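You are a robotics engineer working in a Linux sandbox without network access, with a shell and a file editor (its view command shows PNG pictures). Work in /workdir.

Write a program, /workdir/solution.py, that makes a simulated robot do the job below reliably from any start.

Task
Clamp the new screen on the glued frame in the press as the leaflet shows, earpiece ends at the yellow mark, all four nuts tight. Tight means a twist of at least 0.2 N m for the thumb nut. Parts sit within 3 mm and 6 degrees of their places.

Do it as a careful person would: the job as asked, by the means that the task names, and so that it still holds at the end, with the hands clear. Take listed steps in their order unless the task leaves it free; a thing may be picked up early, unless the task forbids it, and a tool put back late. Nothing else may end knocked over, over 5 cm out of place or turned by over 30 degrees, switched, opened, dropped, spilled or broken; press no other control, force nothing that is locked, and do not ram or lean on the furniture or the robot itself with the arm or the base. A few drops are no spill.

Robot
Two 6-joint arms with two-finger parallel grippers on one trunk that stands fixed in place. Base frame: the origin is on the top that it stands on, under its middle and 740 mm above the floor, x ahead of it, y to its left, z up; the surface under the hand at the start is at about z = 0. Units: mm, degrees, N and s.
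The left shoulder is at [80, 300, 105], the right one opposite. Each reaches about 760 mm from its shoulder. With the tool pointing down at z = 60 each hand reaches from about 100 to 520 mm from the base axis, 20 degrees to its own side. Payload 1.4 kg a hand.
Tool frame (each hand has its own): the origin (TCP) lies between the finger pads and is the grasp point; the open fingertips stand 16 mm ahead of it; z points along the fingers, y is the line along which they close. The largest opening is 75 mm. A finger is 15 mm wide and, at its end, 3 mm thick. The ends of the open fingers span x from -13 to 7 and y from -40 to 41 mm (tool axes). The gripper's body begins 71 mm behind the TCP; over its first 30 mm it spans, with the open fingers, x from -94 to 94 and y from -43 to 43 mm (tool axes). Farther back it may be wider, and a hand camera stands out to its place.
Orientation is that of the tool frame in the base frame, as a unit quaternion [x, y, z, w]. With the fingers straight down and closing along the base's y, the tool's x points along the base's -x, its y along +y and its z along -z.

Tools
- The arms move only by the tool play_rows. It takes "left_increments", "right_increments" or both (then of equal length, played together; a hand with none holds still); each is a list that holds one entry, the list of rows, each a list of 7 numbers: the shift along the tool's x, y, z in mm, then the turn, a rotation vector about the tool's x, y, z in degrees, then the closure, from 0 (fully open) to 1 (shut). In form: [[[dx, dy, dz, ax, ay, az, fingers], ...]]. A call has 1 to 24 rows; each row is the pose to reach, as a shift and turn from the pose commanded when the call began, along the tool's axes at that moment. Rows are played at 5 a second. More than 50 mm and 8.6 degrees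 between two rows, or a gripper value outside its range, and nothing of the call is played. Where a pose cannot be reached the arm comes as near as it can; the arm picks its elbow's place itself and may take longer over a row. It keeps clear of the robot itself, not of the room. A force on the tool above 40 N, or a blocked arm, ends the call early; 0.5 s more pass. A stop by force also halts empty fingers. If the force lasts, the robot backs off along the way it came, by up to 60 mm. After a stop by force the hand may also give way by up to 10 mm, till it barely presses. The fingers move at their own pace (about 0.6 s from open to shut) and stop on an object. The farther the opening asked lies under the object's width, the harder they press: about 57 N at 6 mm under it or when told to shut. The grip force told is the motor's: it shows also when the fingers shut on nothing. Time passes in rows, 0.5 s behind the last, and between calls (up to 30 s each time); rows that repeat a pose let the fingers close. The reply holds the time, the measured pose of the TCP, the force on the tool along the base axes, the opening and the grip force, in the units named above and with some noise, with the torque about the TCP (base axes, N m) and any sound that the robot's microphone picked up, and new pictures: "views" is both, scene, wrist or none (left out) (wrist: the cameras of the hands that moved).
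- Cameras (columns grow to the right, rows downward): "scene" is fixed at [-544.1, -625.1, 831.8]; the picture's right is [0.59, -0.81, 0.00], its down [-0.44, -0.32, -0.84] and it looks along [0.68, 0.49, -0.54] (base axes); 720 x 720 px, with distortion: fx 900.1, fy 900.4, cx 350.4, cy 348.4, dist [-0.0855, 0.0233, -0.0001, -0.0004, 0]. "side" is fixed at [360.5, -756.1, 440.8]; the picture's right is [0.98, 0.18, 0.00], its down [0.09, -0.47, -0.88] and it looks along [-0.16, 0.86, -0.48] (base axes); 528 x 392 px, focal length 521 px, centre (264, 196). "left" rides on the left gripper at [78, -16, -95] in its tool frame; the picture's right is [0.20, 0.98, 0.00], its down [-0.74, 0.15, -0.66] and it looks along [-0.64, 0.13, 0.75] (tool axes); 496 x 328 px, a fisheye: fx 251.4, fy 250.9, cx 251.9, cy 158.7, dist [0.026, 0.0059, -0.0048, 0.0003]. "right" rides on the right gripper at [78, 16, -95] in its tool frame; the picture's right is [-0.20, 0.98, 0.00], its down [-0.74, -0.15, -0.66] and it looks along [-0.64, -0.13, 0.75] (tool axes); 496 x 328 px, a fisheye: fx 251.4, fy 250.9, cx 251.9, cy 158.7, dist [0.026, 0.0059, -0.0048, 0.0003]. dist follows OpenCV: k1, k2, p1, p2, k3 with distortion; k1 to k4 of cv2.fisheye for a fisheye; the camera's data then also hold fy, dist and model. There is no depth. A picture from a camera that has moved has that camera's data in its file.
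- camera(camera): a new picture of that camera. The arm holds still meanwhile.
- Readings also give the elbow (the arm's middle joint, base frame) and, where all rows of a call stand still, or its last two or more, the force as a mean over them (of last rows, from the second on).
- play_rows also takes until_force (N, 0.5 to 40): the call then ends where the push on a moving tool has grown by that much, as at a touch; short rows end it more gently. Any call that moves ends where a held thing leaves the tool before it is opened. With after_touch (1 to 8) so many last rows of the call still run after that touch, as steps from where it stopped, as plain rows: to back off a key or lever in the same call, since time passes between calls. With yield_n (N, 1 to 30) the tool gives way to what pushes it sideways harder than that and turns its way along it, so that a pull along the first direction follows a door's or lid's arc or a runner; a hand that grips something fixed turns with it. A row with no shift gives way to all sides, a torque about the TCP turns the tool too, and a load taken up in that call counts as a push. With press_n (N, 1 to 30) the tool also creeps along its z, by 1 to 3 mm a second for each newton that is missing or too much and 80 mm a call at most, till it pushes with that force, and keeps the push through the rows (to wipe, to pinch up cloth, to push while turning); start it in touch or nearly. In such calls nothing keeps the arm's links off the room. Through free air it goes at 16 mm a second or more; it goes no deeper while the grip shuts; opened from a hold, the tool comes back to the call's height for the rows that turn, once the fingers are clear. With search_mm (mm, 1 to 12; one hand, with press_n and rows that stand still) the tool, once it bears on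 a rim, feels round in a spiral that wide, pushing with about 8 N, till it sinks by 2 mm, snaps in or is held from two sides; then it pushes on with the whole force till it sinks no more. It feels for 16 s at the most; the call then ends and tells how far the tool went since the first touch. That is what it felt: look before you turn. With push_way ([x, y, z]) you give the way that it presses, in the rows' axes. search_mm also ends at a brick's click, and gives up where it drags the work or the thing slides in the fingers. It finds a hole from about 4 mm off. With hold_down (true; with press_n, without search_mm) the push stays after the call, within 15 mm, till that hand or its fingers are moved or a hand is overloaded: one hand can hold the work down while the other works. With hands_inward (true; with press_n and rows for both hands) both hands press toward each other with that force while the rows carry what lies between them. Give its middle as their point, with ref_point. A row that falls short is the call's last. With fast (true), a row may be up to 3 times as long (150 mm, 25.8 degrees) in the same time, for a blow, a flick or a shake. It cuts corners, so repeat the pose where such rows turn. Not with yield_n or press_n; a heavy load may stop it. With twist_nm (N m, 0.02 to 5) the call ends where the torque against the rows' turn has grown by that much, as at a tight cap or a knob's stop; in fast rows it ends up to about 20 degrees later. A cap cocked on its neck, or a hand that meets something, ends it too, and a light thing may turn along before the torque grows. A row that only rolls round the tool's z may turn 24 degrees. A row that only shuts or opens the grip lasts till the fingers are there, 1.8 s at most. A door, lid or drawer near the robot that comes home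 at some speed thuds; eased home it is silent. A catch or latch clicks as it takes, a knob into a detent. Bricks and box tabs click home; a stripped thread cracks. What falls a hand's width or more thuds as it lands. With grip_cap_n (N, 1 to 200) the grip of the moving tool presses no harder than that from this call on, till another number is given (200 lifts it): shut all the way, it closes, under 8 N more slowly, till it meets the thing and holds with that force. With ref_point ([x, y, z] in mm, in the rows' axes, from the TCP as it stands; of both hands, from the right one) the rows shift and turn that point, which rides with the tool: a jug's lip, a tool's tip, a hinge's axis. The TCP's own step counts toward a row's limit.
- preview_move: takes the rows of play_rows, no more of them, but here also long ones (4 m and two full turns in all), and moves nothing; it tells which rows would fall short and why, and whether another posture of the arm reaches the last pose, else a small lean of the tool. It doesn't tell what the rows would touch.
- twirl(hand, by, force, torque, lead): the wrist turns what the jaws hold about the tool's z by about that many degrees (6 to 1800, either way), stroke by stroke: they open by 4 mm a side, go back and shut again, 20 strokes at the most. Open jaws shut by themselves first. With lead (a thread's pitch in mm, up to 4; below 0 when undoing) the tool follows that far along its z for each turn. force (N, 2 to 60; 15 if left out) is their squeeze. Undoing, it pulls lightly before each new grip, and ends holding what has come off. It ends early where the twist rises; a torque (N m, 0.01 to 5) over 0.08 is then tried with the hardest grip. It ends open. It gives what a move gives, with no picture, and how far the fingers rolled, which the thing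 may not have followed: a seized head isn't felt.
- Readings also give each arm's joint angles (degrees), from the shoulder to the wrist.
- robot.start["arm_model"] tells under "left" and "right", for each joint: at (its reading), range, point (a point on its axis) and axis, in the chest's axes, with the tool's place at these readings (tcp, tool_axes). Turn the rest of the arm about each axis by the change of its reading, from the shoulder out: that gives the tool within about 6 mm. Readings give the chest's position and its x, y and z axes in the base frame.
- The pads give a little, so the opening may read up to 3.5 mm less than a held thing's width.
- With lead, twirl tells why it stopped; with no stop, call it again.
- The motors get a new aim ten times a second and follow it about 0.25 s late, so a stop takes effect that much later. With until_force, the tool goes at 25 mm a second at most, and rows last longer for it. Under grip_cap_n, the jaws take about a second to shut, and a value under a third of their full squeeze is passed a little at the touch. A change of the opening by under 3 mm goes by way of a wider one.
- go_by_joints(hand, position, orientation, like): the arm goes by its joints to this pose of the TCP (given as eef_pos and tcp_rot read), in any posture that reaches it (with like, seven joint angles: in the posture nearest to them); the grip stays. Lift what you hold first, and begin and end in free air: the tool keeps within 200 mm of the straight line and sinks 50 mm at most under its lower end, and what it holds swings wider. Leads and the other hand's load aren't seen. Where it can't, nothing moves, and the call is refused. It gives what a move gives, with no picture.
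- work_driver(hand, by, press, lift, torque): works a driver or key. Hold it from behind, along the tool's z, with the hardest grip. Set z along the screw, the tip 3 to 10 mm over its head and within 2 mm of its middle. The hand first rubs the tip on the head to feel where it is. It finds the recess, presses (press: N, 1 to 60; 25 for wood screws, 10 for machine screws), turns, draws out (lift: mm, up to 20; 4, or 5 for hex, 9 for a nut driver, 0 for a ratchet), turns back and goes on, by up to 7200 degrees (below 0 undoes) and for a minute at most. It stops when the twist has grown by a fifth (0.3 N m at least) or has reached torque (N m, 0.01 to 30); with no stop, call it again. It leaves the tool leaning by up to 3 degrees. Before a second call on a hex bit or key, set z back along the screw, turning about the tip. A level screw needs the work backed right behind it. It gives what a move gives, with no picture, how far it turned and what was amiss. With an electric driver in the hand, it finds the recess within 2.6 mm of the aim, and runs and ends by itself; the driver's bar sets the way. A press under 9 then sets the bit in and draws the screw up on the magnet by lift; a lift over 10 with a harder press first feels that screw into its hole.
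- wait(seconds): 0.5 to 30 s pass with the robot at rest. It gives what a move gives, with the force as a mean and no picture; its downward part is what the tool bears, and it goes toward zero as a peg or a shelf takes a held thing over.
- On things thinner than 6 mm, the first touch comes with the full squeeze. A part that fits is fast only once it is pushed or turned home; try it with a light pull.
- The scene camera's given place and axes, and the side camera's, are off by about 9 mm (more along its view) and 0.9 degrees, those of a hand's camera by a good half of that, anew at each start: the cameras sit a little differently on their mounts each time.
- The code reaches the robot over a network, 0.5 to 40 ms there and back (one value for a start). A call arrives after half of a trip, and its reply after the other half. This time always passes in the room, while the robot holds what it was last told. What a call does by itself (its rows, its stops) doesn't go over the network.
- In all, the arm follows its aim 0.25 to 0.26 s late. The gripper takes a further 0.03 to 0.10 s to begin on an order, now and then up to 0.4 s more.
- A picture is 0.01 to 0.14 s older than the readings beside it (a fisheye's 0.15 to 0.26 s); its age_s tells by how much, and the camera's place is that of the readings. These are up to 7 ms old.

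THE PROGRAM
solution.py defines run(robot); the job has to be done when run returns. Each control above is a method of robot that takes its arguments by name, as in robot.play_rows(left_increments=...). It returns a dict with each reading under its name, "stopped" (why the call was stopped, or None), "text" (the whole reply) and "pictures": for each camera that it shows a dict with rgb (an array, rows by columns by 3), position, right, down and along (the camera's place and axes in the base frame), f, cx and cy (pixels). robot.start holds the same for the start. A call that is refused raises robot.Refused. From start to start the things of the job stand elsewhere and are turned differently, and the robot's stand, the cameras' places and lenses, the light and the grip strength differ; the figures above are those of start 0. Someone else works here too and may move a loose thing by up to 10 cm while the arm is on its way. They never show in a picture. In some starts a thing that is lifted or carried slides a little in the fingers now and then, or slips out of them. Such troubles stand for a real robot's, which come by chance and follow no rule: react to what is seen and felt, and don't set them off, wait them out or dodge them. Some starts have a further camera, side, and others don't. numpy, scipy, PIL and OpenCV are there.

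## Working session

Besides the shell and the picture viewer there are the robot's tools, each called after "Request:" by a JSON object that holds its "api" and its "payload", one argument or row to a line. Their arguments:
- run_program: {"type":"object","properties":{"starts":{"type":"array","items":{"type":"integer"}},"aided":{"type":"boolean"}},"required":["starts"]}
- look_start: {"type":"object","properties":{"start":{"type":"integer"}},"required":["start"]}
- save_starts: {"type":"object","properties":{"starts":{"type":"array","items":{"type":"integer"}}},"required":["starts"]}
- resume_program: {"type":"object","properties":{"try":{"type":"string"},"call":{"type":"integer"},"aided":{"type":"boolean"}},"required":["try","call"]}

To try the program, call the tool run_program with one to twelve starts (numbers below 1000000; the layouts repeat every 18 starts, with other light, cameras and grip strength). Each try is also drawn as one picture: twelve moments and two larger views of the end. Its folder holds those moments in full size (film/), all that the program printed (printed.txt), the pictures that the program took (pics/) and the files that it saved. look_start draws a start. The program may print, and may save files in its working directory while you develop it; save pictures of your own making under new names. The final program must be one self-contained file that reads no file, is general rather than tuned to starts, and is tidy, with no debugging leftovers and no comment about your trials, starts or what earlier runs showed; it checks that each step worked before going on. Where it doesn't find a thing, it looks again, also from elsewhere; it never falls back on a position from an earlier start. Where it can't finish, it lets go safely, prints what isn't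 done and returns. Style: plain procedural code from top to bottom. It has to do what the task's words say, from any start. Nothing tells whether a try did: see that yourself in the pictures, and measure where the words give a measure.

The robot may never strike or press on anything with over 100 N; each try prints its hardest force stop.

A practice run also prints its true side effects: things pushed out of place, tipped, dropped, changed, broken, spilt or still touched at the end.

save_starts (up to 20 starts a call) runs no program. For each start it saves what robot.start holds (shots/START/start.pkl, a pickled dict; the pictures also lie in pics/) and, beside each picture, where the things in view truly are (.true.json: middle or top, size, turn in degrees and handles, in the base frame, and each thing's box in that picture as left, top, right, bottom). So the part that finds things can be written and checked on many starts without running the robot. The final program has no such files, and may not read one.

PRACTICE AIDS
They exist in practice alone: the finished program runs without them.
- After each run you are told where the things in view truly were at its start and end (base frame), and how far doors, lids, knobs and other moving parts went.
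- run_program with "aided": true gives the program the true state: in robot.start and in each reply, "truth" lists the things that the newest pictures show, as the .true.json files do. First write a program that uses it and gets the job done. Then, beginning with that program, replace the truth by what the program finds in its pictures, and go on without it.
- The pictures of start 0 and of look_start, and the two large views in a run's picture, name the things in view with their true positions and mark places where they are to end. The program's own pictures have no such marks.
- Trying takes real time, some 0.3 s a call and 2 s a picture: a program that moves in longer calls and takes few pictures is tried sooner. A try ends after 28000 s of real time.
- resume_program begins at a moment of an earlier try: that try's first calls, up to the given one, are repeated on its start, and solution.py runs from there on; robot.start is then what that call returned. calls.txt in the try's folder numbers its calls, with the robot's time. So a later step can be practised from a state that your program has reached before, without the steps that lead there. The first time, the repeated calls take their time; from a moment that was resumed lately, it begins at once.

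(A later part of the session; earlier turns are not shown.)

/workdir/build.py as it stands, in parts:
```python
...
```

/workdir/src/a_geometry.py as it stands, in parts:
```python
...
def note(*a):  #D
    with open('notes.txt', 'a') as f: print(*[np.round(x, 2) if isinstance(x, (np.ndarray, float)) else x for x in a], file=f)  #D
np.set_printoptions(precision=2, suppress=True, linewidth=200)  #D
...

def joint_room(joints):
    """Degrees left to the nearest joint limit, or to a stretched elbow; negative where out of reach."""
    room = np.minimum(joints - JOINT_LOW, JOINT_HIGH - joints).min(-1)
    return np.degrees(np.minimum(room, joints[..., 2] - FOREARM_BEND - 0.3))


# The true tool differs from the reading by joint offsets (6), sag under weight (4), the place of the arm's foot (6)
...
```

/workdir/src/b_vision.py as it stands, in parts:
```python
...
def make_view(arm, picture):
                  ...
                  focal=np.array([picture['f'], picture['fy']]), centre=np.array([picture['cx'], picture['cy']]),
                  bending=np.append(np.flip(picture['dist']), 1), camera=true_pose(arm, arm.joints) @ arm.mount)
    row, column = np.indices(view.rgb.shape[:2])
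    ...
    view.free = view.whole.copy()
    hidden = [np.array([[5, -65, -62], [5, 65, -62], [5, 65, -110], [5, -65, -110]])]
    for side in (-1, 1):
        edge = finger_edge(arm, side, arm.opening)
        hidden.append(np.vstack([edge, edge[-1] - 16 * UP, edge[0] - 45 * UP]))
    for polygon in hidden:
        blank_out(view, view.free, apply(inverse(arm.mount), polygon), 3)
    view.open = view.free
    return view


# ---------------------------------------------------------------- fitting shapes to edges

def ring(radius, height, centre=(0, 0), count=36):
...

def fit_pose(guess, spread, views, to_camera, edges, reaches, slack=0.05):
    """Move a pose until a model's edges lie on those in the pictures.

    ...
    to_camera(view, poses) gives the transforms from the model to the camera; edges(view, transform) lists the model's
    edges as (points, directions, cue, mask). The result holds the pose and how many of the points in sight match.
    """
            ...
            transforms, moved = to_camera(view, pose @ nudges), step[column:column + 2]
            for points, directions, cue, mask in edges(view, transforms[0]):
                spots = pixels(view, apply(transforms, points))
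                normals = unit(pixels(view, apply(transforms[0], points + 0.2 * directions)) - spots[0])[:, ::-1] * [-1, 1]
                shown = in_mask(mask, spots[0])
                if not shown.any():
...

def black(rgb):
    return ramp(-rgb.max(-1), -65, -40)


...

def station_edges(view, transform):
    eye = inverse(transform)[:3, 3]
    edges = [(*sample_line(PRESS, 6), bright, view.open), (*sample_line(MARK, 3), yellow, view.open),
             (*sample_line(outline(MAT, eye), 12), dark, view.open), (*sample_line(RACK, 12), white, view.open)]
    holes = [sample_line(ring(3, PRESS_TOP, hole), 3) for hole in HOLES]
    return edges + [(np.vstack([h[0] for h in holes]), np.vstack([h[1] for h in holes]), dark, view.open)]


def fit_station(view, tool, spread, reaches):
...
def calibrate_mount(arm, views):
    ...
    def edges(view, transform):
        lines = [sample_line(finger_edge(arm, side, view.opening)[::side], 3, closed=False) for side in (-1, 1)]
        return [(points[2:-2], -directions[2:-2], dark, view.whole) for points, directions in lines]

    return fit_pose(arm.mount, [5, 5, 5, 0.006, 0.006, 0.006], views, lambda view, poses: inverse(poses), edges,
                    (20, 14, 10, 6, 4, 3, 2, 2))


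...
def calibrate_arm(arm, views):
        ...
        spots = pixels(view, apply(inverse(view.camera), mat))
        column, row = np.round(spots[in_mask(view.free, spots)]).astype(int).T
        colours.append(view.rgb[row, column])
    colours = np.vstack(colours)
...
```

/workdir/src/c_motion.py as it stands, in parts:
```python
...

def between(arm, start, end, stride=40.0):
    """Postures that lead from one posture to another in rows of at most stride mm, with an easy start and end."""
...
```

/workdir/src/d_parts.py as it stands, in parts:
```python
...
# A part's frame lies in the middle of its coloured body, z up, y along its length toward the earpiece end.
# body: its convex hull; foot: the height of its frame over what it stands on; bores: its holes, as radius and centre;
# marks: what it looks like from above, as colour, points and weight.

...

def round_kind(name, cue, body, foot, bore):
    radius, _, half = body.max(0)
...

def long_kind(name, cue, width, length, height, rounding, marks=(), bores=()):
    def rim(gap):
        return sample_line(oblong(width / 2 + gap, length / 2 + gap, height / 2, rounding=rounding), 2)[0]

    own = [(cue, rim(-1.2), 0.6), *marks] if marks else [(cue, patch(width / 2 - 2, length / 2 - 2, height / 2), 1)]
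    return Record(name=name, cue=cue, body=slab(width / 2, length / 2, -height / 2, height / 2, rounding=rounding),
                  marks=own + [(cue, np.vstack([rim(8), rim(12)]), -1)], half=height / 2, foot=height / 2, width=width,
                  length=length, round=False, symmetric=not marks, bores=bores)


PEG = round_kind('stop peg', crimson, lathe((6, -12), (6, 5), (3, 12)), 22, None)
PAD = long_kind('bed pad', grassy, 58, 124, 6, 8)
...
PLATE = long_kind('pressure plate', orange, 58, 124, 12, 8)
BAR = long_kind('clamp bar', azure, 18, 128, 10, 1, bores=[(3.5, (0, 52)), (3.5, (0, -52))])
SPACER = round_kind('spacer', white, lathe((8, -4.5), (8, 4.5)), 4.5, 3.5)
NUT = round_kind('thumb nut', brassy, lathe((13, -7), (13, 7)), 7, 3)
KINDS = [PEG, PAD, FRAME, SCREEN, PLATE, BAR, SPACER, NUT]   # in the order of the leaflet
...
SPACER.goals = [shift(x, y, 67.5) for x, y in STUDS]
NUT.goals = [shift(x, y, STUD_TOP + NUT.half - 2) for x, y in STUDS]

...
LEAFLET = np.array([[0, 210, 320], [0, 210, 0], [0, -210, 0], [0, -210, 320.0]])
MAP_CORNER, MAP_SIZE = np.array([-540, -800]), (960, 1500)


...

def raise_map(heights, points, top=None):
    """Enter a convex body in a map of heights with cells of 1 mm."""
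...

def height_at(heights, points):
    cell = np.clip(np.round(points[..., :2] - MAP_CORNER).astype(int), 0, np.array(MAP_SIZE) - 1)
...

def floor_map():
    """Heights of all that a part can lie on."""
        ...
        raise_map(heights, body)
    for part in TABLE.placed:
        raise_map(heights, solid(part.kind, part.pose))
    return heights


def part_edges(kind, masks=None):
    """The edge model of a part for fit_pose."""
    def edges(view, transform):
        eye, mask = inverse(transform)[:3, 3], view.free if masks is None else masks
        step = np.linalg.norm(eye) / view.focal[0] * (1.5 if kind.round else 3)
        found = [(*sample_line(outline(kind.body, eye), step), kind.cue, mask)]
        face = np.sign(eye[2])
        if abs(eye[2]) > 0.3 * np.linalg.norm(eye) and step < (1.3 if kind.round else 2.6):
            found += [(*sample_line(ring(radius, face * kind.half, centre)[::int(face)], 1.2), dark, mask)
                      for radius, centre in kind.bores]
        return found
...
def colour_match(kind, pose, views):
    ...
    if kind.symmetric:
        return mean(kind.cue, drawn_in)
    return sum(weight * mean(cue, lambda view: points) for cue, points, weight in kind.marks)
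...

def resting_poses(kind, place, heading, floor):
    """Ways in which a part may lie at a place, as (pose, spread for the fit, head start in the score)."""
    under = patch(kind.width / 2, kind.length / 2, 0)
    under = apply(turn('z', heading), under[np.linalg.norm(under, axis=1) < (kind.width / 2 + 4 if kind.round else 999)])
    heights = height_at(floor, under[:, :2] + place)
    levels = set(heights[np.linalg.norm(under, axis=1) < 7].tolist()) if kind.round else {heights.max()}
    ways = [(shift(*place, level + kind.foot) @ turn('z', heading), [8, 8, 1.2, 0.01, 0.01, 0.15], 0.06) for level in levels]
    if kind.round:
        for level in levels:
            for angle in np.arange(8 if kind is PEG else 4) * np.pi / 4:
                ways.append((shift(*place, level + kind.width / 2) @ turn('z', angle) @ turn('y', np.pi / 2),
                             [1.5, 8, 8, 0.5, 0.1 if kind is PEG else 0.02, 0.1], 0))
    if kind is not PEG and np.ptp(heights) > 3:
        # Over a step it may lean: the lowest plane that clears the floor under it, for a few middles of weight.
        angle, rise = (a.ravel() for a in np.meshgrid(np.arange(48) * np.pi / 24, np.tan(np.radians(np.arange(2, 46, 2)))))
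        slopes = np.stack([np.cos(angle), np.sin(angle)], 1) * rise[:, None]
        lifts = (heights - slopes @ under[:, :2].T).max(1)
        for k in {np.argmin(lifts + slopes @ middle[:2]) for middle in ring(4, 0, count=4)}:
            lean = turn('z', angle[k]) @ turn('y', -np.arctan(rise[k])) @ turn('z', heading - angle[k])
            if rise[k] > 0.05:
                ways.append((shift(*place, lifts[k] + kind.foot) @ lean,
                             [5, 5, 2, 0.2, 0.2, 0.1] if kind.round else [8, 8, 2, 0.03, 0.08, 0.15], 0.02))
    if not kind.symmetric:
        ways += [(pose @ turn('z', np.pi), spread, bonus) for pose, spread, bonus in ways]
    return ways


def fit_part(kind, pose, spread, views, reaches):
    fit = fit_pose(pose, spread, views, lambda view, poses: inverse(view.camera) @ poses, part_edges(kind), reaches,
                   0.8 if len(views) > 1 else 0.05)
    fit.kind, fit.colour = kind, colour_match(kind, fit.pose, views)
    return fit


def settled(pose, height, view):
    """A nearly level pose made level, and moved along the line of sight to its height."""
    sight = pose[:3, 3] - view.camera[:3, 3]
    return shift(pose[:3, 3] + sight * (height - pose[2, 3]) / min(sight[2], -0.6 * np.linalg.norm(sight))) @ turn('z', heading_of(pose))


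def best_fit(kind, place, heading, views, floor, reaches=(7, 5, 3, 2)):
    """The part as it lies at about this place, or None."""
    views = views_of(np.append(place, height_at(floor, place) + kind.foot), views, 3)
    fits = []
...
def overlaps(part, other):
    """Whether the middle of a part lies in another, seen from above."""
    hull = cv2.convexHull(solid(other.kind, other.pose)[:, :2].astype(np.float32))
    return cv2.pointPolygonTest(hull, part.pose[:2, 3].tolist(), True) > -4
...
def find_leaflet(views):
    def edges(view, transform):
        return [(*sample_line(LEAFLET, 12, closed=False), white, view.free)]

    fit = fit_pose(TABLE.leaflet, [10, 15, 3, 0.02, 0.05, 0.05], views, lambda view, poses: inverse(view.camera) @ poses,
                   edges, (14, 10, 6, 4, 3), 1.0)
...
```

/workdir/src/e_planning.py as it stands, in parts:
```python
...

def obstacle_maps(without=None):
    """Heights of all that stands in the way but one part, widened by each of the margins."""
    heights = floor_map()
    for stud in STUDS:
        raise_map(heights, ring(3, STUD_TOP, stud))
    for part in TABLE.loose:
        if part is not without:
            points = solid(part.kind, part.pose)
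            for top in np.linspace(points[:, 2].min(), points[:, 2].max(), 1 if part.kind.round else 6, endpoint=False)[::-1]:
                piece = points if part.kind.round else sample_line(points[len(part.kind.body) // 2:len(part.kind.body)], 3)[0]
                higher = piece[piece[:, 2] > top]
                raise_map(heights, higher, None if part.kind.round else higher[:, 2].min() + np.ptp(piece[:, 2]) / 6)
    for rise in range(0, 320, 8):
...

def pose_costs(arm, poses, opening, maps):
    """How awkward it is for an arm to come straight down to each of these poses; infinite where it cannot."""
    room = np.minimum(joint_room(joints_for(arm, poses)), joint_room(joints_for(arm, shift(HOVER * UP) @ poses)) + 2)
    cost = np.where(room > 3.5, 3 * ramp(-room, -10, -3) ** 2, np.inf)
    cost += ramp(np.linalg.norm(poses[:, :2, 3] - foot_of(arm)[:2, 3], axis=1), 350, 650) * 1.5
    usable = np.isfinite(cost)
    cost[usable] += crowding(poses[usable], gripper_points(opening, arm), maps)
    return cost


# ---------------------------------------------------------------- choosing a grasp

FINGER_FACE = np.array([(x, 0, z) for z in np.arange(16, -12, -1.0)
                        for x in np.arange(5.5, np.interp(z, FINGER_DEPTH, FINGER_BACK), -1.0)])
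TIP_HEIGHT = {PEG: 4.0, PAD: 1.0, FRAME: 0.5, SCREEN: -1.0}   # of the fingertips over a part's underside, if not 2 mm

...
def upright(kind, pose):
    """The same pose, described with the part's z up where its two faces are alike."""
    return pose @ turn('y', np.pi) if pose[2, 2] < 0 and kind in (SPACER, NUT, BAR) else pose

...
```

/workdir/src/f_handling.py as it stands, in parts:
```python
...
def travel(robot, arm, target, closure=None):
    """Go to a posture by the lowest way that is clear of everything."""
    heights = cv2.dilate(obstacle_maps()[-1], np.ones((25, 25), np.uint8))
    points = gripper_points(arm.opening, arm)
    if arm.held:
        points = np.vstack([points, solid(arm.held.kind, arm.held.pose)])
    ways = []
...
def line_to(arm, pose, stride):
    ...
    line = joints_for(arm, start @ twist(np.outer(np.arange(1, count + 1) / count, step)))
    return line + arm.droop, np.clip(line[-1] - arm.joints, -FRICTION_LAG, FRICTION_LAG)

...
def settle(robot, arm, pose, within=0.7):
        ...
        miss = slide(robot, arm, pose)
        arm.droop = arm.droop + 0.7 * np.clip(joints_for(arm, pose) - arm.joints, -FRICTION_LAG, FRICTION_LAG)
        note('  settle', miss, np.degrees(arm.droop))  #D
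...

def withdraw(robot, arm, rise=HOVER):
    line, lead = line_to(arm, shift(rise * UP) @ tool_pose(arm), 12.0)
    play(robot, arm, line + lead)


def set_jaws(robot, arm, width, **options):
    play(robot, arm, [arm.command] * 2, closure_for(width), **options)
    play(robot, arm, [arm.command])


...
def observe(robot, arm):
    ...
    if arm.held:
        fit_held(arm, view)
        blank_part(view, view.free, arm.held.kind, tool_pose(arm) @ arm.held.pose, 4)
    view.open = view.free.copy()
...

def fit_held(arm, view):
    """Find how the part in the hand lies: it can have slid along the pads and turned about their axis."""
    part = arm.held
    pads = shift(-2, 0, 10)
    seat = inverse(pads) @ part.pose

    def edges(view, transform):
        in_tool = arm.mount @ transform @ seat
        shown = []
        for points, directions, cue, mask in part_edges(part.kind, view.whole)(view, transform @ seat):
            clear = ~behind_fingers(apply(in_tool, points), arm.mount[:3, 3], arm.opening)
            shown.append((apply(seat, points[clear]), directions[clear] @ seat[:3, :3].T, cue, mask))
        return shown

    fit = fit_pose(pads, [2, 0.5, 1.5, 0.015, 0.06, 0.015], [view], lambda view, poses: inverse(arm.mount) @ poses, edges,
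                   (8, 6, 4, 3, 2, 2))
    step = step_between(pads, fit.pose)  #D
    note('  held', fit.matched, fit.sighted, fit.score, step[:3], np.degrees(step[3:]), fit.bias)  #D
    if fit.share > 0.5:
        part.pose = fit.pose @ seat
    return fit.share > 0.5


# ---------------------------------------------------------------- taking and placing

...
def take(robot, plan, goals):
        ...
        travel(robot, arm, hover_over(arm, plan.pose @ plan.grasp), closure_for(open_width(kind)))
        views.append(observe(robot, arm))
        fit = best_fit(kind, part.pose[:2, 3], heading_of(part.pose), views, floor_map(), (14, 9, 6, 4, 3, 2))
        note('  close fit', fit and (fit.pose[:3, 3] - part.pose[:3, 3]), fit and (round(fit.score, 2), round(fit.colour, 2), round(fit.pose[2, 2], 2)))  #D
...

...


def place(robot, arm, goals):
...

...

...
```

View /workdir/v/a.png

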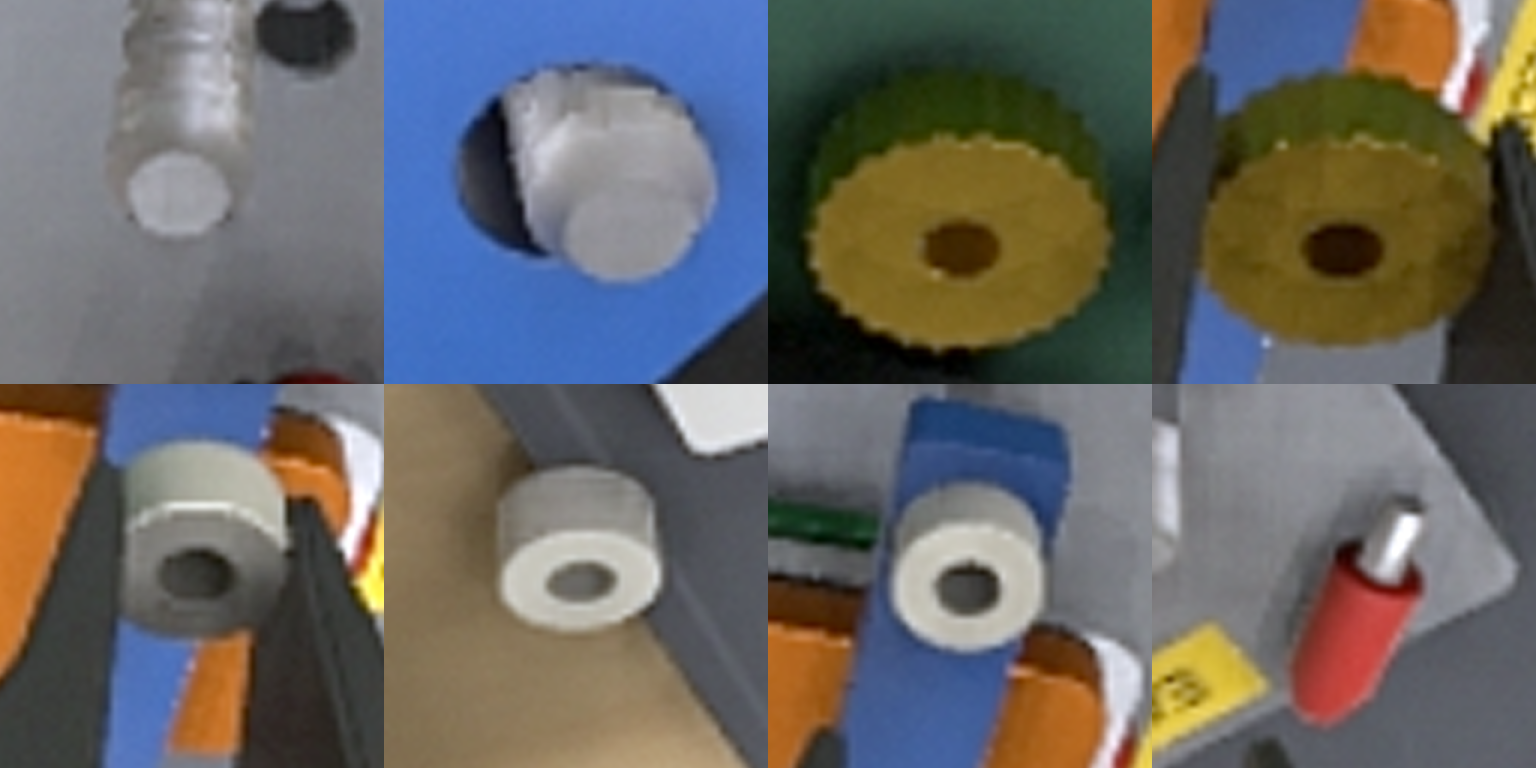

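```bash
cd /workdir && cat > sub.py <<'E'
def sub(f,a,b):
    f='/workdir/src/'+f if '/' not in f and f[1]=='_' and f[0]!='m' else f
    s=open(f).read(); assert s.count(a)==1,(f,a,s.count(a)); open(f,'w').write(s.replace(a,b))
def redef(f,name,text):
    """replace top-level def `name` by text"""
    import re
    f='/workdir/src/'+f; s=open(f).read()
    m=re.search(r'^def %s\(.*?(?=^\S|\Z)'%name,s,re.S|re.M); assert m,name
    old=m.group(0); tail=old[len(old.rstrip('\n')):]
    open(f,'w').write(s[:m.start()]+(text.strip('\n')+tail if text else '')+s[m.end():])
E
python3 - <<'E'
from sub import *
redef('a_geometry.py','joint_room','''
def joint_room(joints):
    """Degrees by which the tool can still be turned before a joint is at its limit or the arm is stretched."""
    room = np.degrees(np.minimum(joints - JOINT_LOW, JOINT_HIGH - joints).min(-1))
    return np.minimum(room, 130 * (1 - np.cos(np.maximum(joints[..., 2] - FOREARM_BEND, 0) / 2)) - 0.5)
''')
redef('c_motion.py','play','''
def play(robot, arm, postures, closure=None, may_stop=False, **options):
    """Command these postures, as a rule one a row, and give the reply. Raises Setback where the robot stops early."""
    postures = np.clip(postures, JOINT_LOW + 0.005, JOINT_HIGH - 0.005)
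    postures = np.vstack([between(arm, start, end, 49) for start, end in zip([arm.command, *postures], postures)])
    if closure is not None:
        arm.closure = closure
    for first in range(0, len(postures), 24):
        steps = step_between(forward(arm, arm.command), forward(arm, postures[first:first + 24]))
        rows = np.column_stack([steps[:, :3], np.degrees(steps[:, 3:]), np.full(len(steps), arm.closure)])
        reply = take_readings(robot.play_rows(**{arm.name + '_increments': [rows.tolist()]}, **options))
        arm.command = postures[first:first + 24][-1]
        log('play', h=arm.name, cmd=arm.command, q=arm.joints, F=arm.force, M=arm.torque, w=arm.opening, t=reply['t'], text=reply['text'], truth=reply.get('truth'), T=true_pose(arm, arm.joints))  #D
        if reply['stopped'] or 'press_n' in options:
            note('  stop:', reply['stopped'], [l for l in reply['text'].splitlines() if 'since' in l or 'sound' in l or 'hear' in l])  #D
            restart_rows(robot, arm, arm.joints + arm.droop)
            if not may_stop:
                raise Setback(f"the {arm.name} arm stopped: {reply['stopped']}")
            break
    return reply
''')
sub('c_motion.py','def between(arm, start, end, stride=40.0):','def between(arm, start, end, stride):')
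# vision: occlusion by a height map
redef('b_vision.py','station_edges','''
def station_edges(view, transform):
    eye = inverse(transform)[:3, 3]
    holes = [sample_line(ring(3, PRESS_TOP, hole), 3) for hole in HOLES]
    edges = [(*sample_line(PRESS, 6), bright), (*sample_line(MARK, 3), yellow), (*sample_line(RACK, 12), white),
             (*sample_line(outline(MAT, eye), 12), dark), (*map(np.vstack, zip(*holes)), dark)]
    return [(points, directions, cue, ~hidden(view, points)) for points, directions, cue in edges]
''')
sub('b_vision.py','''    view.open = view.free
''','')
sub('b_vision.py',"bending=np.append(np.flip(picture['dist']), 1), camera=true_pose(arm, arm.joints) @ arm.mount)","bending=np.append(np.flip(picture['dist']), 1), camera=true_pose(arm, arm.joints) @ arm.mount,\n                  heights=None)")
sub('b_vision.py','''    hidden = [np.array([[5, -65, -62], [5, 65, -62], [5, 65, -110], [5, -65, -110]])]''','''    gripper = [np.array([[5, -65, -62], [5, 65, -62], [5, 65, -110], [5, -65, -110]])]''')
sub('b_vision.py','        hidden.append(','        gripper.append(')
sub('b_vision.py','for polygon in hidden:','for polygon in gripper:')
sub('b_vision.py','''            for points, directions, cue, mask in edges(view, transforms[0]):
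''','''            mask = view.whole if whole else view.free
            for points, directions, cue, clear in edges(view, transforms[0]):
''')
sub('b_vision.py','shown = in_mask(mask, spots[0])','shown = in_mask(mask, spots[0]) & clear')
sub('b_vision.py','edges, reaches, slack=0.05):','edges, reaches, slack=0.05, whole=False):')
sub('b_vision.py','''edges as (points, directions, cue, mask). The result holds the pose and how many of the points in sight match.''','''edges as (points, directions, cue, which are not hidden). With whole, edges count also where the fingers show.
    The result holds the pose and how many of the points in sight match.''')
sub('b_vision.py','dark, view.whole) for points','dark, True) for points')
sub('b_vision.py','(20, 14, 10, 6, 4, 3, 2, 2))','(20, 14, 10, 6, 4, 3, 2, 2), whole=True)')
sub('b_vision.py','''# ---------------------------------------------------------------- fitting shapes to edges
''','''# ---------------------------------------------------------------- maps of heights, in cells of 1 mm

MAP_CORNER, MAP_SIZE = np.array([-540, -800]), (960, 1500)


def raise_map(heights, points, top=None):
    """Enter a convex body in a map."""
    hull = cv2.convexHull(np.round((points[:, :2] - MAP_CORNER)[:, ::-1] * 16).astype(np.int32))
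    column, row, width, height = cv2.boundingRect(np.clip(hull // 16, 0, np.flip(MAP_SIZE) - 2))
    window = heights[row:row + height + 1, column:column + width + 1]
    layer = np.zeros_like(window)
    cv2.fillConvexPoly(layer, hull - [16 * column, 16 * row], float(points[:, 2].max() if top is None else top), shift=4)
    np.maximum(window, layer, out=window)


def height_at(heights, points):
    cell = np.clip(np.round(points[..., :2] - MAP_CORNER).astype(int), 0, np.array(MAP_SIZE) - 1)
    return heights[cell[..., 0], cell[..., 1]]


def widened(heights, margin):
    reach = np.arange(-int(margin), int(margin) + 1)
    return cv2.dilate(heights, (np.hypot(reach, reach[:, None]) <= margin).astype(np.uint8))


def hidden(view, points):
    """Which of these points lie, for a view, behind what its map of heights holds."""
    if view.heights is None:
        return np.zeros(len(points), bool)
    along = points[:, None] + unit(view.camera[:3, 3] - points)[:, None] * np.geomspace(4, 130, 70)[:, None]
    return np.any(along[..., 2] < height_at(view.heights, along) - 0.5, 1)


# ---------------------------------------------------------------- fitting shapes to edges
''')
redef('d_parts.py','raise_map',''); redef('d_parts.py','height_at','')
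sub('d_parts.py',"MAP_CORNER, MAP_SIZE = np.array([-540, -800]), (960, 1500)\n","")
sub('b_vision.py','''def black(rgb):
    return ramp(-rgb.max(-1), -65, -40)
''','''def pale(rgb):
    """White also in the shade."""
    return ramp(rgb.min(-1), 45, 100) * ramp(rgb.min(-1) / (rgb.max(-1) + 1), 0.62, 0.8)


def paler(rgb):
    return rgb.min(-1) / 25
''')
redef('d_parts.py','round_kind','''
def round_kind(name, cue, body, bore, stem=(0, 0), edge=None):
    radius, _, half = body.max(0)
    marks = [(cue, np.vstack([ring(share * radius, half) for share in (0.6, 0.8)]), 1),
             (cue, np.vstack([ring(radius + gap, 0) for gap in (6, 9)]), -1)]
    return Record(name=name, cue=cue, edge=edge or cue, body=body, solid=np.vstack([body, ring(stem[0], -half - stem[1])]),
                  marks=marks, half=half, foot=half + stem[1], width=2 * radius, length=2 * radius, round=True,
                  symmetric=True, bores=[(bore, (0, 0))] if bore else [])
''')
redef('d_parts.py','long_kind','''
def long_kind(name, cue, width, length, height, rounding, marks=(), bores=()):
    def rim(gap):
        return sample_line(oblong(width / 2 + gap, length / 2 + gap, height / 2, rounding=rounding), 2)[0]

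    body = slab(width / 2, length / 2, -height / 2, height / 2, rounding=rounding)
    own = [(cue, rim(-1.2), 0.6), *marks] if marks else [(cue, patch(width / 2 - 2, length / 2 - 2, height / 2), 1)]
    return Record(name=name, cue=cue, edge=cue, body=body, solid=body, marks=own + [(cue, np.vstack([rim(8), rim(12)]), -1)],
                  half=height / 2, foot=height / 2, width=width, length=length, round=False, symmetric=not marks, bores=bores)
''')
sub('d_parts.py',"lathe((6, -12), (6, 5), (3, 12)), 22, None)","lathe((6, -12), (6, 5), (3, 12)), None, stem=(2.8, 10))")
sub('d_parts.py',"lathe((8, -4.5), (8, 4.5)), 4.5, 3.5)","lathe((8, -4.5), (8, 4.5)), 3.4, edge=paler)")
sub('d_parts.py',"lathe((13, -7), (13, 7)), 7, 3)","lathe((13, -4), (13, 4)), 3.2, stem=(7, 6))")
sub('d_parts.py',"bores=[(3.5, (0, 52)), (3.5, (0, -52))]","bores=[(3.8, (0, 52)), (3.8, (0, -52))]")
sub('d_parts.py',"NUT.goals = [shift(x, y, STUD_TOP + NUT.half - 2) for x, y in STUDS]","NUT.goals = [shift(x, y, 82) for x, y in STUDS]")
sub('d_parts.py',"# body: its convex hull; foot: the height of its frame over what it stands on; bores: its holes, as radius and centre;\n# marks: what it looks like from above, as colour, points and weight.",
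"# body: its convex hull; solid: that with its stem; foot: the height of its frame over what it stands on; bores: its\n# holes, as radius and centre; cue, edge: its colour and the cue for its outline; marks: what it looks like from\n# above, as colour, points and weight.")
redef('d_parts.py','solid','''
def solid(part):
    return apply(part.pose, part.kind.solid)


def enter_part(heights, part):
    """Enter a part in a map; a long one in slices, since it may lean."""
    kind = part.kind
    if kind.round or part.pose[2, 2] > 0.999:
        raise_map(heights, solid(part))
    else:
        for x in np.linspace(-1, 1, 4) * kind.width * 3 / 8:
            for y in np.linspace(-1, 1, 8) * kind.length * 7 / 16:
                raise_map(heights, apply(part.pose, slab(kind.width / 8, kind.length / 16, -kind.half, kind.half, (x, y))))
''')
sub('d_parts.py','''    for part in TABLE.placed:
        raise_map(heights, solid(part.kind, part.pose))
    return heights
''','''    for part in TABLE.placed:
        enter_part(heights, part)
    return heights


def table_map(without=None):
    """Heights of the station and of all parts but one."""
    heights = floor_map(without)
    for stud in STUDS:
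        raise_map(heights, ring(3, STUD_TOP, stud))
    for part in TABLE.loose:
        if part is not without:
            enter_part(heights, part)
    return heights
''')
sub('d_parts.py','def floor_map():','def floor_map(without=None):')
sub('d_parts.py','''    for part in TABLE.placed:
        enter_part(heights, part)
''','''    for part in TABLE.placed:
        if part is not without:
            enter_part(heights, part)
''')
sub('d_parts.py','solid(other.kind, other.pose)','solid(other)')
redef('d_parts.py','part_edges','''
def part_edges(kind, view, transform):
    """The outline and the bores of a part, for fit_pose."""
    eye = inverse(transform)[:3, 3]
    step = np.linalg.norm(eye) / view.focal[0]
    edges = [(*sample_line(outline(kind.body, eye), step * (1.5 if kind.round else 3)), kind.edge)]
    face = np.sign(eye[2])
    if abs(eye[2]) > 0.3 * np.linalg.norm(eye) and step < 0.87:
        edges += [(*sample_line(ring(radius, face * kind.half, centre)[::int(face)], 1.0), dark) for radius, centre in kind.bores]
    return [(points, directions, cue, ~hidden(view, apply(view.camera @ transform, points))) for points, directions, cue in edges]
''')
sub('d_parts.py',"inverse(view.camera) @ poses, part_edges(kind), reaches,\n                   0.8 if len(views) > 1 else 0.05)","inverse(view.camera) @ poses,\n                   lambda view, transform: part_edges(kind, view, transform), reaches, 0.8 if len(views) > 1 else 0.05)")
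sub('d_parts.py',"np.round(spots[in_mask(view.free, spots)]).astype(int).T\n    return cue","np.round(spots[in_mask(view.free, spots) & ~hidden(view, points)]).astype(int).T\n    return cue")
sub('d_parts.py',"        return mean(kind.cue, drawn_in)","        return mean(kind.cue, drawn_in) if kind is not SPACER else (mean(white, drawn_in) + mean(pale, drawn_in)) / 2")
sub('d_parts.py',"white, view.free)]\n\n    fit = fit_pose(TABLE.leaflet","white, True)]\n\n    fit = fit_pose(TABLE.leaflet")
redef('d_parts.py','resting_poses','''
def resting_poses(kind, place, heading, floor):
    """Ways in which a part may lie at a place, as (pose, spread for the fit, head start in the score)."""
    under = patch(kind.width / 2, kind.length / 2, 0)
    under = apply(turn('z', heading), under[np.linalg.norm(under, axis=1) < (kind.width / 2 + 4 if kind.round else 999)])
    heights = height_at(floor, under[:, :2] + place)
    levels = set(heights[np.linalg.norm(under, axis=1) < 7].tolist()) if kind.round else {heights.max()}
    ways = [(shift(*place, level + kind.foot) @ turn('z', heading), [8, 8, 1.2, 0.01, 0.01, 0.15], 0.08) for level in levels]
    for level in levels if kind.round else []:
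        for angle in np.arange(4 if kind is SPACER else 8) * np.pi / 4:
            lean = turn('z', angle) @ turn('y', np.radians(45 if kind is NUT else 90))
            pose = shift(*place, level - apply(lean, kind.solid)[:, 2].min()) @ lean
            ways.append((pose, [4, 8, 4, 0.3, 0.1, 0.1] if kind is NUT else [1.5, 8, 8, 0.5, 0.1 if kind is PEG else 0.02, 0.1], 0))
    if kind not in (PEG, NUT) and np.ptp(heights) > 3:
        # Over a step it may lean: the lowest plane that clears the floor under it, for a few middles of weight.
        angle, rise = (a.ravel() for a in np.meshgrid(np.arange(48) * np.pi / 24, np.tan(np.radians(np.arange(2, 46, 2)))))
        slopes = np.stack([np.cos(angle), np.sin(angle)], 1) * rise[:, None]
        lifts = (heights - slopes @ under[:, :2].T).max(1)
        for k in {np.argmin(lifts + slopes @ middle[:2]) for middle in ring(4, 0, count=4)}:
            lean = turn('z', angle[k]) @ turn('y', -np.arctan(rise[k])) @ turn('z', heading - angle[k])
            if rise[k] > 0.05:
                ways.append((shift(*place, lifts[k] + kind.foot) @ lean,
                             [5, 5, 2, 0.2, 0.2, 0.1] if kind.round else [8, 8, 2, 0.03, 0.08, 0.15], 0.02))
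    if not kind.symmetric:
        ways += [(pose @ turn('z', np.pi), spread, bonus) for pose, spread, bonus in ways]
    return ways
''')
redef('e_planning.py','obstacle_maps','''
def obstacle_maps(without=None):
    """Heights of all that stands in the way but one part, widened by each of the margins."""
    heights = table_map(without)
    for rise in range(0, 320, 8):
        edge = apply(TABLE.leaflet, [[-4, -215, rise], [-4, 215, rise]])
        raise_map(heights, np.vstack([edge, edge + [150, 0, 0]]), edge[0, 2] + 7)
    for arm in ARMS:
        raise_map(heights, apply(foot_of(arm), ring(56, 160)))
        raise_map(heights, apply(foot_of(arm), ring(62, 400, (-105, -300 * arm.side))))
    return [widened(heights, margin) for margin in MARGINS]
''')
redef('e_planning.py','pose_costs','''
def pose_costs(arm, poses, opening, maps):
    """How awkward it is for an arm to come straight down to each of these poses; infinite where it cannot."""
    room = np.minimum(joint_room(joints_for(arm, poses)), joint_room(joints_for(arm, shift(HOVER * UP) @ poses)) + 2)
    cost = np.where(room > 1.5, 4 * ramp(-room, -10, -1) ** 2, np.inf)
    cost += ramp(np.linalg.norm(poses[:, :2, 3] - foot_of(arm)[:2, 3], axis=1), 350, 650) * 1.5
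    usable = np.isfinite(cost)
    sight = apply(poses[usable], np.linspace([8, 0, 5], arm.mount[:3, 3], 30))
    cost[usable] += crowding(poses[usable], gripper_points(opening, arm), maps)
    cost[usable] += 1.5 * np.any(sight[..., 2] < height_at(maps[-1], sight), 1)
    return cost
''')
sub('e_planning.py',"TIP_HEIGHT = {PEG: 4.0, PAD: 1.0, FRAME: 0.5, SCREEN: -1.0}","TIP_HEIGHT = {PEG: 4.0, PAD: 1.0, FRAME: 0.5, SCREEN: -1.0, NUT: -1.0}")
sub('e_planning.py',"if pose[2, 2] < 0 and kind in (SPACER, NUT, BAR)","if pose[2, 2] < 0 and kind in (SPACER, BAR)")
# handling
sub('f_handling.py',"solid(arm.held.kind, arm.held.pose)])","solid(arm.held)])")
sub('f_handling.py',"heights = cv2.dilate(obstacle_maps()[-1], np.ones((25, 25), np.uint8))","heights = widened(obstacle_maps()[-1], 12)")
sub('f_handling.py',"    return line + arm.droop, np.clip(","    if joint_room(line[-1]) < -0.3:\n        raise Setback(f'the {arm.name} arm does not reach there')\n    return line + arm.droop, np.clip(")
sub('f_handling.py',"arm.droop + 0.7 * np.clip","arm.droop + 0.5 * np.clip")
redef('f_handling.py','withdraw','''
def withdraw(robot, arm, rise=HOVER):
    line = np.array([raised(arm, arm.joints, height) for height in np.linspace(0, rise, int(rise / 10) + 2)[1:]])
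    play(robot, arm, line + arm.droop + np.clip(line[-1] - arm.joints, -FRICTION_LAG, FRICTION_LAG))
''')
redef('f_handling.py','set_jaws','''
def set_jaws(robot, arm, width, **options):
    play(robot, arm, [arm.command] * 3, closure_for(width), **options)
''')
redef('f_handling.py','observe','''
def observe(robot, arm, of=None):
    """Look, and correct by it the arm's bearings and the pose of what the hand holds. of: a part to be fitted next."""
    view = look(robot, arm)
    view.heights = widened(table_map(), 1.5)
    if arm.held:
        arm.held.seen = fit_held(arm, view)
        blank_out(view, view.free, outline(apply(inverse(arm.mount), solid(arm.held)), np.zeros(3)), 4)
    good = take_bearings(view)
    note('  bearings', good, view.fit.matched, view.fit.sighted, arm.missed[:3], np.degrees(arm.missed[3:]))  #D
    view.heights = widened(table_map(of), 1.5) if of else view.heights
    return view
''')
redef('f_handling.py','blank_part','')
redef('f_handling.py','fit_held','''
def fit_held(arm, view):
    """Find how the part in the hand lies: it can have slid along the pads and turned about their axis."""
    part, pads = arm.held, shift(-2, 0, 10)
    seat = inverse(pads) @ squared(part.kind, part.pose)

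    def edges(view, transform):
        return [(apply(seat, points), directions @ seat[:3, :3].T, cue,
                 clear & ~behind_fingers(apply(arm.mount @ transform @ seat, points), arm.mount[:3, 3], arm.opening))
                for points, directions, cue, clear in part_edges(part.kind, view, transform @ seat)]

    def fitted(guess, spread, reaches):
        return fit_pose(guess, spread, [view], lambda view, poses: inverse(arm.mount) @ poses, edges, reaches, whole=True)

    fit = fitted(pads, [1, 0.25, 0.7, 0.005, 0.012, 0.005], (5, 3, 2, 2))
    slid = max((fitted(pads @ twist([x, 0, z, 0, angle, 0]), [3, 0.25, 3, 0.005, 0.12, 0.005], (10, 6, 4, 3, 2))
                for x, z, angle in [(0, 0, 0), (0, 4, 0), (0, 0, 0.2), (0, 0, -0.2), (4, 0, 0), (-4, 0, 0)]), key=lambda fit: fit.score)
    note('  held', fit.matched, fit.sighted, fit.score, step_between(pads, fit.pose) * [1, 1, 1, 57, 57, 57], 'slid', slid.score, step_between(pads, slid.pose) * [1, 1, 1, 57, 57, 57])  #D
    if slid.score > max(fit.score + 0.15, 0.55) and slid.matched > 20:
        fit = slid
    if fit.share > 0.45:
        part.pose = fit.pose @ seat
    return fit.share > 0.45
''')
sub('f_handling.py',"views.append(observe(robot, arm))","views.append(observe(robot, arm, part))")
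sub('f_handling.py',"fit.score < 0.4 or fit.colour < 0.45","fit.score < 0.4 or fit.colour < 0.35")
sub('f_handling.py',"BAR: 24, SPACER: 14, NUT: 2}","BAR: 24, SPACER: 14, NUT: 5}")
redef('f_handling.py','place','''
def place(robot, arm, goals):
    kind, maps = arm.held.kind, obstacle_maps()
    cost, goal, tool = best_place(arm, kind, inverse(arm.held.pose), goals, maps)
    seat = tool @ arm.held.pose

    def above(height):
        return shift(height * UP) @ seat @ inverse(arm.held.pose)

    travel(robot, arm, joints_for(arm, above(HOVER)))
    observe(robot, arm)
    slide(robot, arm, above(ENTRY[kind] + 6))
    observe(robot, arm)
    settle(robot, arm, above(ENTRY[kind] + 3), 0.7)
    if kind is NUT:
        return
    left = slide(robot, arm, above(ENTRY[kind] - 7), 3.0)
    note('  entered', left, arm.force)  #D
    if left[2] < -3:
        look(robot, arm)  #D
        play(robot, arm, [arm.command] * 3, may_stop=True, press_n=6, search_mm=4, push_way=(-tool_pose(arm)[2, :3]).tolist())
    left = slide(robot, arm, above(-2), 5.0)
    note('  seated', left, arm.force)  #D
    look(robot, arm)  #D
    if left[2] < -6:
        raise Setback('not seated')
    play(robot, arm, [arm.joints + arm.droop])
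    set_jaws(robot, arm, kind.width + 7)
    arm.held = None
    part = Record(kind=kind, pose=goal)
    TABLE.placed.append(part)
    withdraw(robot, arm)
    view = observe(robot, arm, part)
    fit = fit_part(kind, goal, [2, 2, 1, 0.02, 0.02, 0.03], [view], (8, 6, 4, 3, 2))
    note('  placed', fit.pose[:3, 3] - goal[:3, 3], fit.score, fit.sighted, fit.colour)  #D
''')
sub('a_geometry.py',"print(*[np.round(x, 2) if isinstance(x, (np.ndarray, float)) else x for x in a], file=f)","print(*[np.round(x, 2) if isinstance(x, (np.ndarray, float)) else str(x).replace('np.float64', '') for x in a], file=f)")
E
python3 build.py m_dev.py && python3 t25.py && python3 t33.py | sed 's/np.float64//g' && cat > t41.py <<'E'
from dv import *
import sys
def pr(*a): print(*[np.round(x,2) if isinstance(x,(np.ndarray,float)) else x for x in a])
lib.note=pr
L,P=readlog('008_start12')
for i in (26,27,35,36,37,44,45,53,54,70,71,86,87,94,128,129,136,137,145,146):
    arm,v=view_of(P[i]); v.heights=widened(table_map(),1.5)
    if arm.held.kind is NUT: arm.held.pose=arm.held.pose@shift(0,0,3)
    print(i,arm.held.kind.name[-6:],end=''); fit_held(arm,v)
E
python3 t41.py
```

```text
0 [6, 1, 1, 1, 1, 2, 4, 4] [(1.59), (1.95), (1.84), (2.01), (1.91), (1.88), (1.43), (1.49)] [('b nut', [-28.0, -195.0, 16.0], 34), ('b nut', [-205.0, -246.0, 10.0], 21), ('b nut', [-116.0, -123.0, 22.0], 23)] [(1.0), (1.0)]
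2 [6, 1, 1, 1, 1, 2, 4, 4] [(1.41), (1.95), (1.85), (2.03), (1.94), (1.84), (1.24), (1.32)] [] [(1.0), (1.0)]
3 [6, 1, 1, 1, 1, 2, 4, 4] [(1.54), (1.95), (1.78), (2.08), (1.87), (1.92), (1.37), (1.54)] [('b nut', [-144.0, -137.0, 12.0], 45), ('b nut', [-172.0, -265.0, 8.0], 34), ('b nut', [-70.0, -409.0, 9.0], 27)] [(1.0), (1.0)]
4 [6, 1, 1, 1, 1, 2, 4, 4] [(1.41), (1.99), (1.74), (2.06), (1.81), (1.99), (1.16), (1.13)] [('b nut', [95.0, 495.0, 11.0], 42)] [(1.0), (1.0)]
5 [6, 1, 1, 1, 1, 2, 4, 4] [(1.55), (1.93), (1.82), (2.05), (1.88), (1.91), (1.43), (1.61)] [('b nut', [-222.0, -212.0, 9.0], 35)] [(1.0), (1.0)]
7 [6, 1, 1, 1, 1, 2, 4, 4] [(1.18), (1.97), (1.86), (2.04), (1.91), (1.89), (1.47), (1.3)] [('b nut', [-107.0, -229.0, 18.0], 27), ('b nut', [-25.0, -186.0, 21.0], 20)] [(1.0), (1.0)]
9 [6, 1, 1, 1, 1, 2, 4, 4] [(1.38), (1.99), (1.78), (2.01), (1.94), (1.93), (1.35), (1.22)] [('b nut', [-143.0, -295.0, 16.0], 44), ('b nut', [-50.0, -174.0, 19.0], 24)] [(1.0), (1.0)]
10 [6, 1, 1, 1, 1, 2, 4, 4] [(1.62), (1.89), (1.63), (2.02), (2.0), (1.94), (1.39), (1.22)] [('b nut', [-144.0, -146.0, 13.0], 44), ('b nut', [-150.0, -200.0, 14.0], 40)] [(1.0), (1.0)]
12 [6, 1, 1, 1, 1, 2, 4, 4] [(1.62), (1.84), (1.82), (2.04), (1.99), (1.92), (1.36), (1.55)] [] [(1.0), (1.0)]
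14 [6, 1, 1, 1, 1, 2, 4, 4] [(1.56), (1.94), (1.85), (2.06), (1.81), (1.79), (1.47), (1.25)] [('b nut', [-127.0, -137.0, 18.0], 23), ('b nut', [-60.0, -365.0, 22.0], 26), ('b nut', [-104.0, -301.0, 22.0], 43)] [(1.0), (1.0)]
15 [6, 1, 1, 1, 1, 2, 4, 4] [(1.55), (1.91), (1.78), (2.08), (1.74), (1.93), (1.4), (1.48)] [('b nut', [-144.0, -78.0, 12.0], 44)] [(1.0), (1.0)]
17 [6, 1, 1, 1, 1, 2, 4, 4] [(1.63), (1.88), (1.73), (2.0), (1.98), (1.95), (1.38), (1.52)] [('b nut', [-56.0, -298.0, 17.0], 29), ('b nut', [-114.0, -269.0, 17.0], 21), ('b nut', [-218.0, -67.0, 10.0], 20)] [(1.0), (1.0)]
26 op peg  held 22 33 0.6 [-0.28  0.11 -0.42 -0.01  0.14  0.  ] slid 0.65 [ 0.93  0.03 -2.18  0.03 -1.09 -0.  ]
27 op peg  held 27 34 0.75 [-0.03  0.    0.07 -0.02 -0.07  0.  ] slid 0.78 [-0.51  0.11  0.76 -0.02  0.39  0.  ]
35 op peg  held 24 34 0.67 [-0.08  0.07 -0.27  0.03  0.08 -0.01] slid 0.66 [-0.21  0.07 -0.1   0.03  0.76 -0.01]
36 op peg  held 5 19 0.26 [-0.12  0.01 -0.04 -0.   -0.01  0.  ] slid 0.51 [ -0.57   0.06   3.75   0.   -16.03  -0.  ]
37 op peg  held 0 4 0.0 [0. 0. 0. 0. 0. 0.] slid 0.0 [0. 0. 0. 0. 0. 0.]
44 op peg  held 17 34 0.47 [-0.75 -0.1  -0.34  0.02 -0.   -0.01] slid 0.48 [-1.26 -0.07 -0.08  0.02  3.89 -0.01]
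45 op peg  held 16 34 0.46 [-0.88 -0.11 -0.37  0.02 -0.01 -0.01] slid 0.49 [  1.52  -0.15  -1.34   0.08 -15.26  -0.02]
53 op peg  held 36 38 0.86 [ 0.19  0.2  -0.37 -0.1   0.13  0.04] slid 0.83 [ 1.85 -0.01 -2.68  0.07 -3.27 -0.03]
54 op peg  held 14 14 0.94 [ 0.15  0.2  -0.23 -0.06  0.05  0.03] slid 0.98 [ 1.73  0.08 -2.45 -0.02 -1.12  0.01]
70 op peg  held 21 37 0.53 [-0.23  0.17  0.33 -0.01 -0.06  0.01] slid 0.54 [-0.96  0.11  1.69 -0.01  4.76  0.01]
71 op peg  held 17 34 0.48 [-0.1   0.06  0.06 -0.01 -0.04  0.01] slid 0.51 [-0.67 -0.02  1.04 -0.01 -0.78  0.  ]
86  frame  held 130 195 0.62 [-0.66  0.08 -0.79 -0.    0.07 -0.02] slid 0.62 [-0.61  0.05 -0.99  0.03  0.05 -0.02]
87  frame  held 113 194 0.54 [ 0.02  0.02 -0.1   0.05 -0.09  0.01] slid 0.55 [ 0.03 -0.02 -0.2   0.07 -0.15  0.07]
94 screen  held 157 189 0.76 [-1.34  0.03  0.24  0.1   0.28  0.09] slid 0.76 [-1.41  0.05  0.4   0.09  0.27  0.09]
128 spacer  held 54 60 0.8 [ 0.75  0.27 -0.13 -0.03 -0.11  0.01] slid 0.82 [ 1.19  0.18 -0.68 -0.03 -1.21  0.01]
129 spacer  held 52 60 0.7 [ 0.2   0.25 -0.36 -0.02 -0.19  0.01] slid 0.75 [ 0.92  0.1  -1.36 -0.02 -1.6   0.01]
136 spacer  held 52 62 0.7 [-0.77 -0.13 -0.21  0.03  0.3  -0.01] slid 0.74 [-1.17 -0.17  0.32  0.02  2.07 -0.01]
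137 spacer  held 48 62 0.68 [-0.7  -0.02 -0.4  -0.02  0.12  0.01] slid 0.69 [-0.91 -0.04 -0.09 -0.02  1.37  0.  ]
145 mb nut  held 102 105 0.78 [-0.74  0.22  0.09 -0.01  0.5  -0.  ] slid 0.81 [-0.89  0.21  0.25 -0.    1.85 -0.  ]
146 mb nut  held 96 103 0.82 [ 0.03  0.3  -0.18  0.03 -0.01 -0.02] slid 0.82 [ 0.04  0.29 -0.21  0.04 -0.01 -0.02]
```

```bash
cd /workdir && python3 - <<'E'
from sub import *
redef('d_parts.py','fit_part','''
def fit_part(kind, pose, spread, views, reaches):
    """Fit a part to views; spread is along and about level axes that have the part's heading."""
    frame = shift(pose[:3, 3]) @ turn('z', heading_of(pose))
    lean = inverse(frame) @ pose

    def edges(view, transform):
        return [(apply(lean, points), directions @ lean[:3, :3].T, cue, clear)
                for points, directions, cue, clear in part_edges(kind, view, transform @ lean)]

    fit = fit_pose(frame, spread, views, lambda view, poses: inverse(view.camera) @ poses, edges, reaches,
                   0.8 if len(views) > 1 else 0.05)
    fit.kind, fit.pose = kind, fit.pose @ lean
    fit.colour = colour_match(kind, fit.pose, views)
    return fit
''')
sub('d_parts.py',"[4, 8, 4, 0.3, 0.1, 0.1] if kind is NUT else [1.5, 8, 8, 0.5, 0.1 if kind is PEG else 0.02, 0.1], 0))","[8, 8, 1.2, 0.01, 0.03 if kind is PEG else 0.015, 0.5], 0))")
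E
python3 build.py m_dev.py && python3 t33.py | sed 's/np.float64//g' | cut -c1-220; python3 - <<'E'
from dv import *
L,P=readlog('008_start12'); ims=[]
for i in (26,44,45,70,71,86):
    arm,v=view_of(P[i]); v.heights=widened(table_map(),1.5); fit_held(arm,v); T=tool_pose(arm)@arm.held.pose; d=[]
    for pts,_,cue,clear in part_edges(arm.held.kind,v,inverse(v.camera)@T):
        ok=clear&~behind_fingers(apply(arm.held.pose,pts),arm.mount[:3,3],arm.opening); d.append((apply(T,pts[ok]),(255,255,0)))
    ims.append(crop(v,tcp_px(v)+([0,14] if i!=86 else [40,-75]),(28,36),7,d,gain=1.6))
mont(ims,'v/a.png',3,1)
E
rm -f notes.txt log.pkl
```

```text
0 [6, 1, 1, 1, 1, 2, 4, 4] [(1.59), (1.95), (1.84), (2.01), (1.91), (1.88), (1.43), (1.44)] [] [(1.0), (1.0)]
2 [6, 1, 1, 1, 1, 2, 4, 4] [(1.41), (1.95), (1.85), (2.03), (1.94), (1.84), (1.22), (1.32)] [] [(1.0), (1.0)]
3 [6, 1, 1, 1, 1, 2, 4, 4] [(1.54), (1.95), (1.78), (2.08), (1.87), (1.92), (1.37), (1.48)] [('b nut', [-144.0, -137.0, 12.0], 45)] [(1.0), (1.0)]
4 [6, 1, 1, 1, 1, 2, 4, 4] [(1.4), (1.99), (1.74), (2.06), (1.81), (1.99), (1.16), (1.16)] [('b nut', [95.0, 494.0, 12.0], 45)] [(1.0), (1.0)]
5 [6, 1, 1, 1, 1, 2, 4, 4] [(1.55), (1.93), (1.82), (2.05), (1.88), (1.91), (1.43), (1.58)] [] [(1.0), (1.0)]
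7 [6, 1, 1, 1, 1, 2, 4, 4] [(1.18), (1.97), (1.86), (2.04), (1.91), (1.89), (1.47), (1.29)] [('b nut', [-106.0, -229.0, 19.0], 45)] [(1.0), (1.0)]
9 [6, 1, 1, 1, 1, 2, 4, 4] [(1.32), (1.99), (1.78), (2.01), (1.94), (1.93), (1.35), (1.19)] [('b nut', [-143.0, -295.0, 14.0], 45)] [(1.0), (1.0)]
10 [6, 1, 1, 1, 1, 2, 4, 4] [(1.62), (1.89), (1.63), (2.02), (2.0), (1.94), (1.39), (1.21)] [('b nut', [-144.0, -146.0, 12.0], 44), ('b nut', [-150.0, -200.0, 13.0], 45)] [(1.0), (1.0)]
12 [6, 1, 1, 1, 1, 2, 4, 4] [(1.62), (1.84), (1.82), (2.04), (1.99), (1.92), (1.36), (1.55)] [] [(1.0), (1.0)]
14 [6, 1, 1, 1, 1, 2, 4, 4] [(1.56), (1.94), (1.85), (2.06), (1.81), (1.79), (1.47), (1.24)] [('b nut', [-104.0, -301.0, 21.0], 45)] [(1.0), (1.0)]
15 [6, 1, 1, 1, 1, 2, 4, 4] [(1.55), (1.91), (1.78), (2.08), (1.74), (1.93), (1.4), (1.48)] [('b nut', [-144.0, -78.0, 12.0], 45)] [(1.0), (1.0)]
17 [6, 1, 1, 1, 1, 2, 4, 4] [(1.63), (1.88), (1.73), (2.0), (1.98), (1.95), (1.38), (1.46)] [] [(1.0), (1.0)]
```

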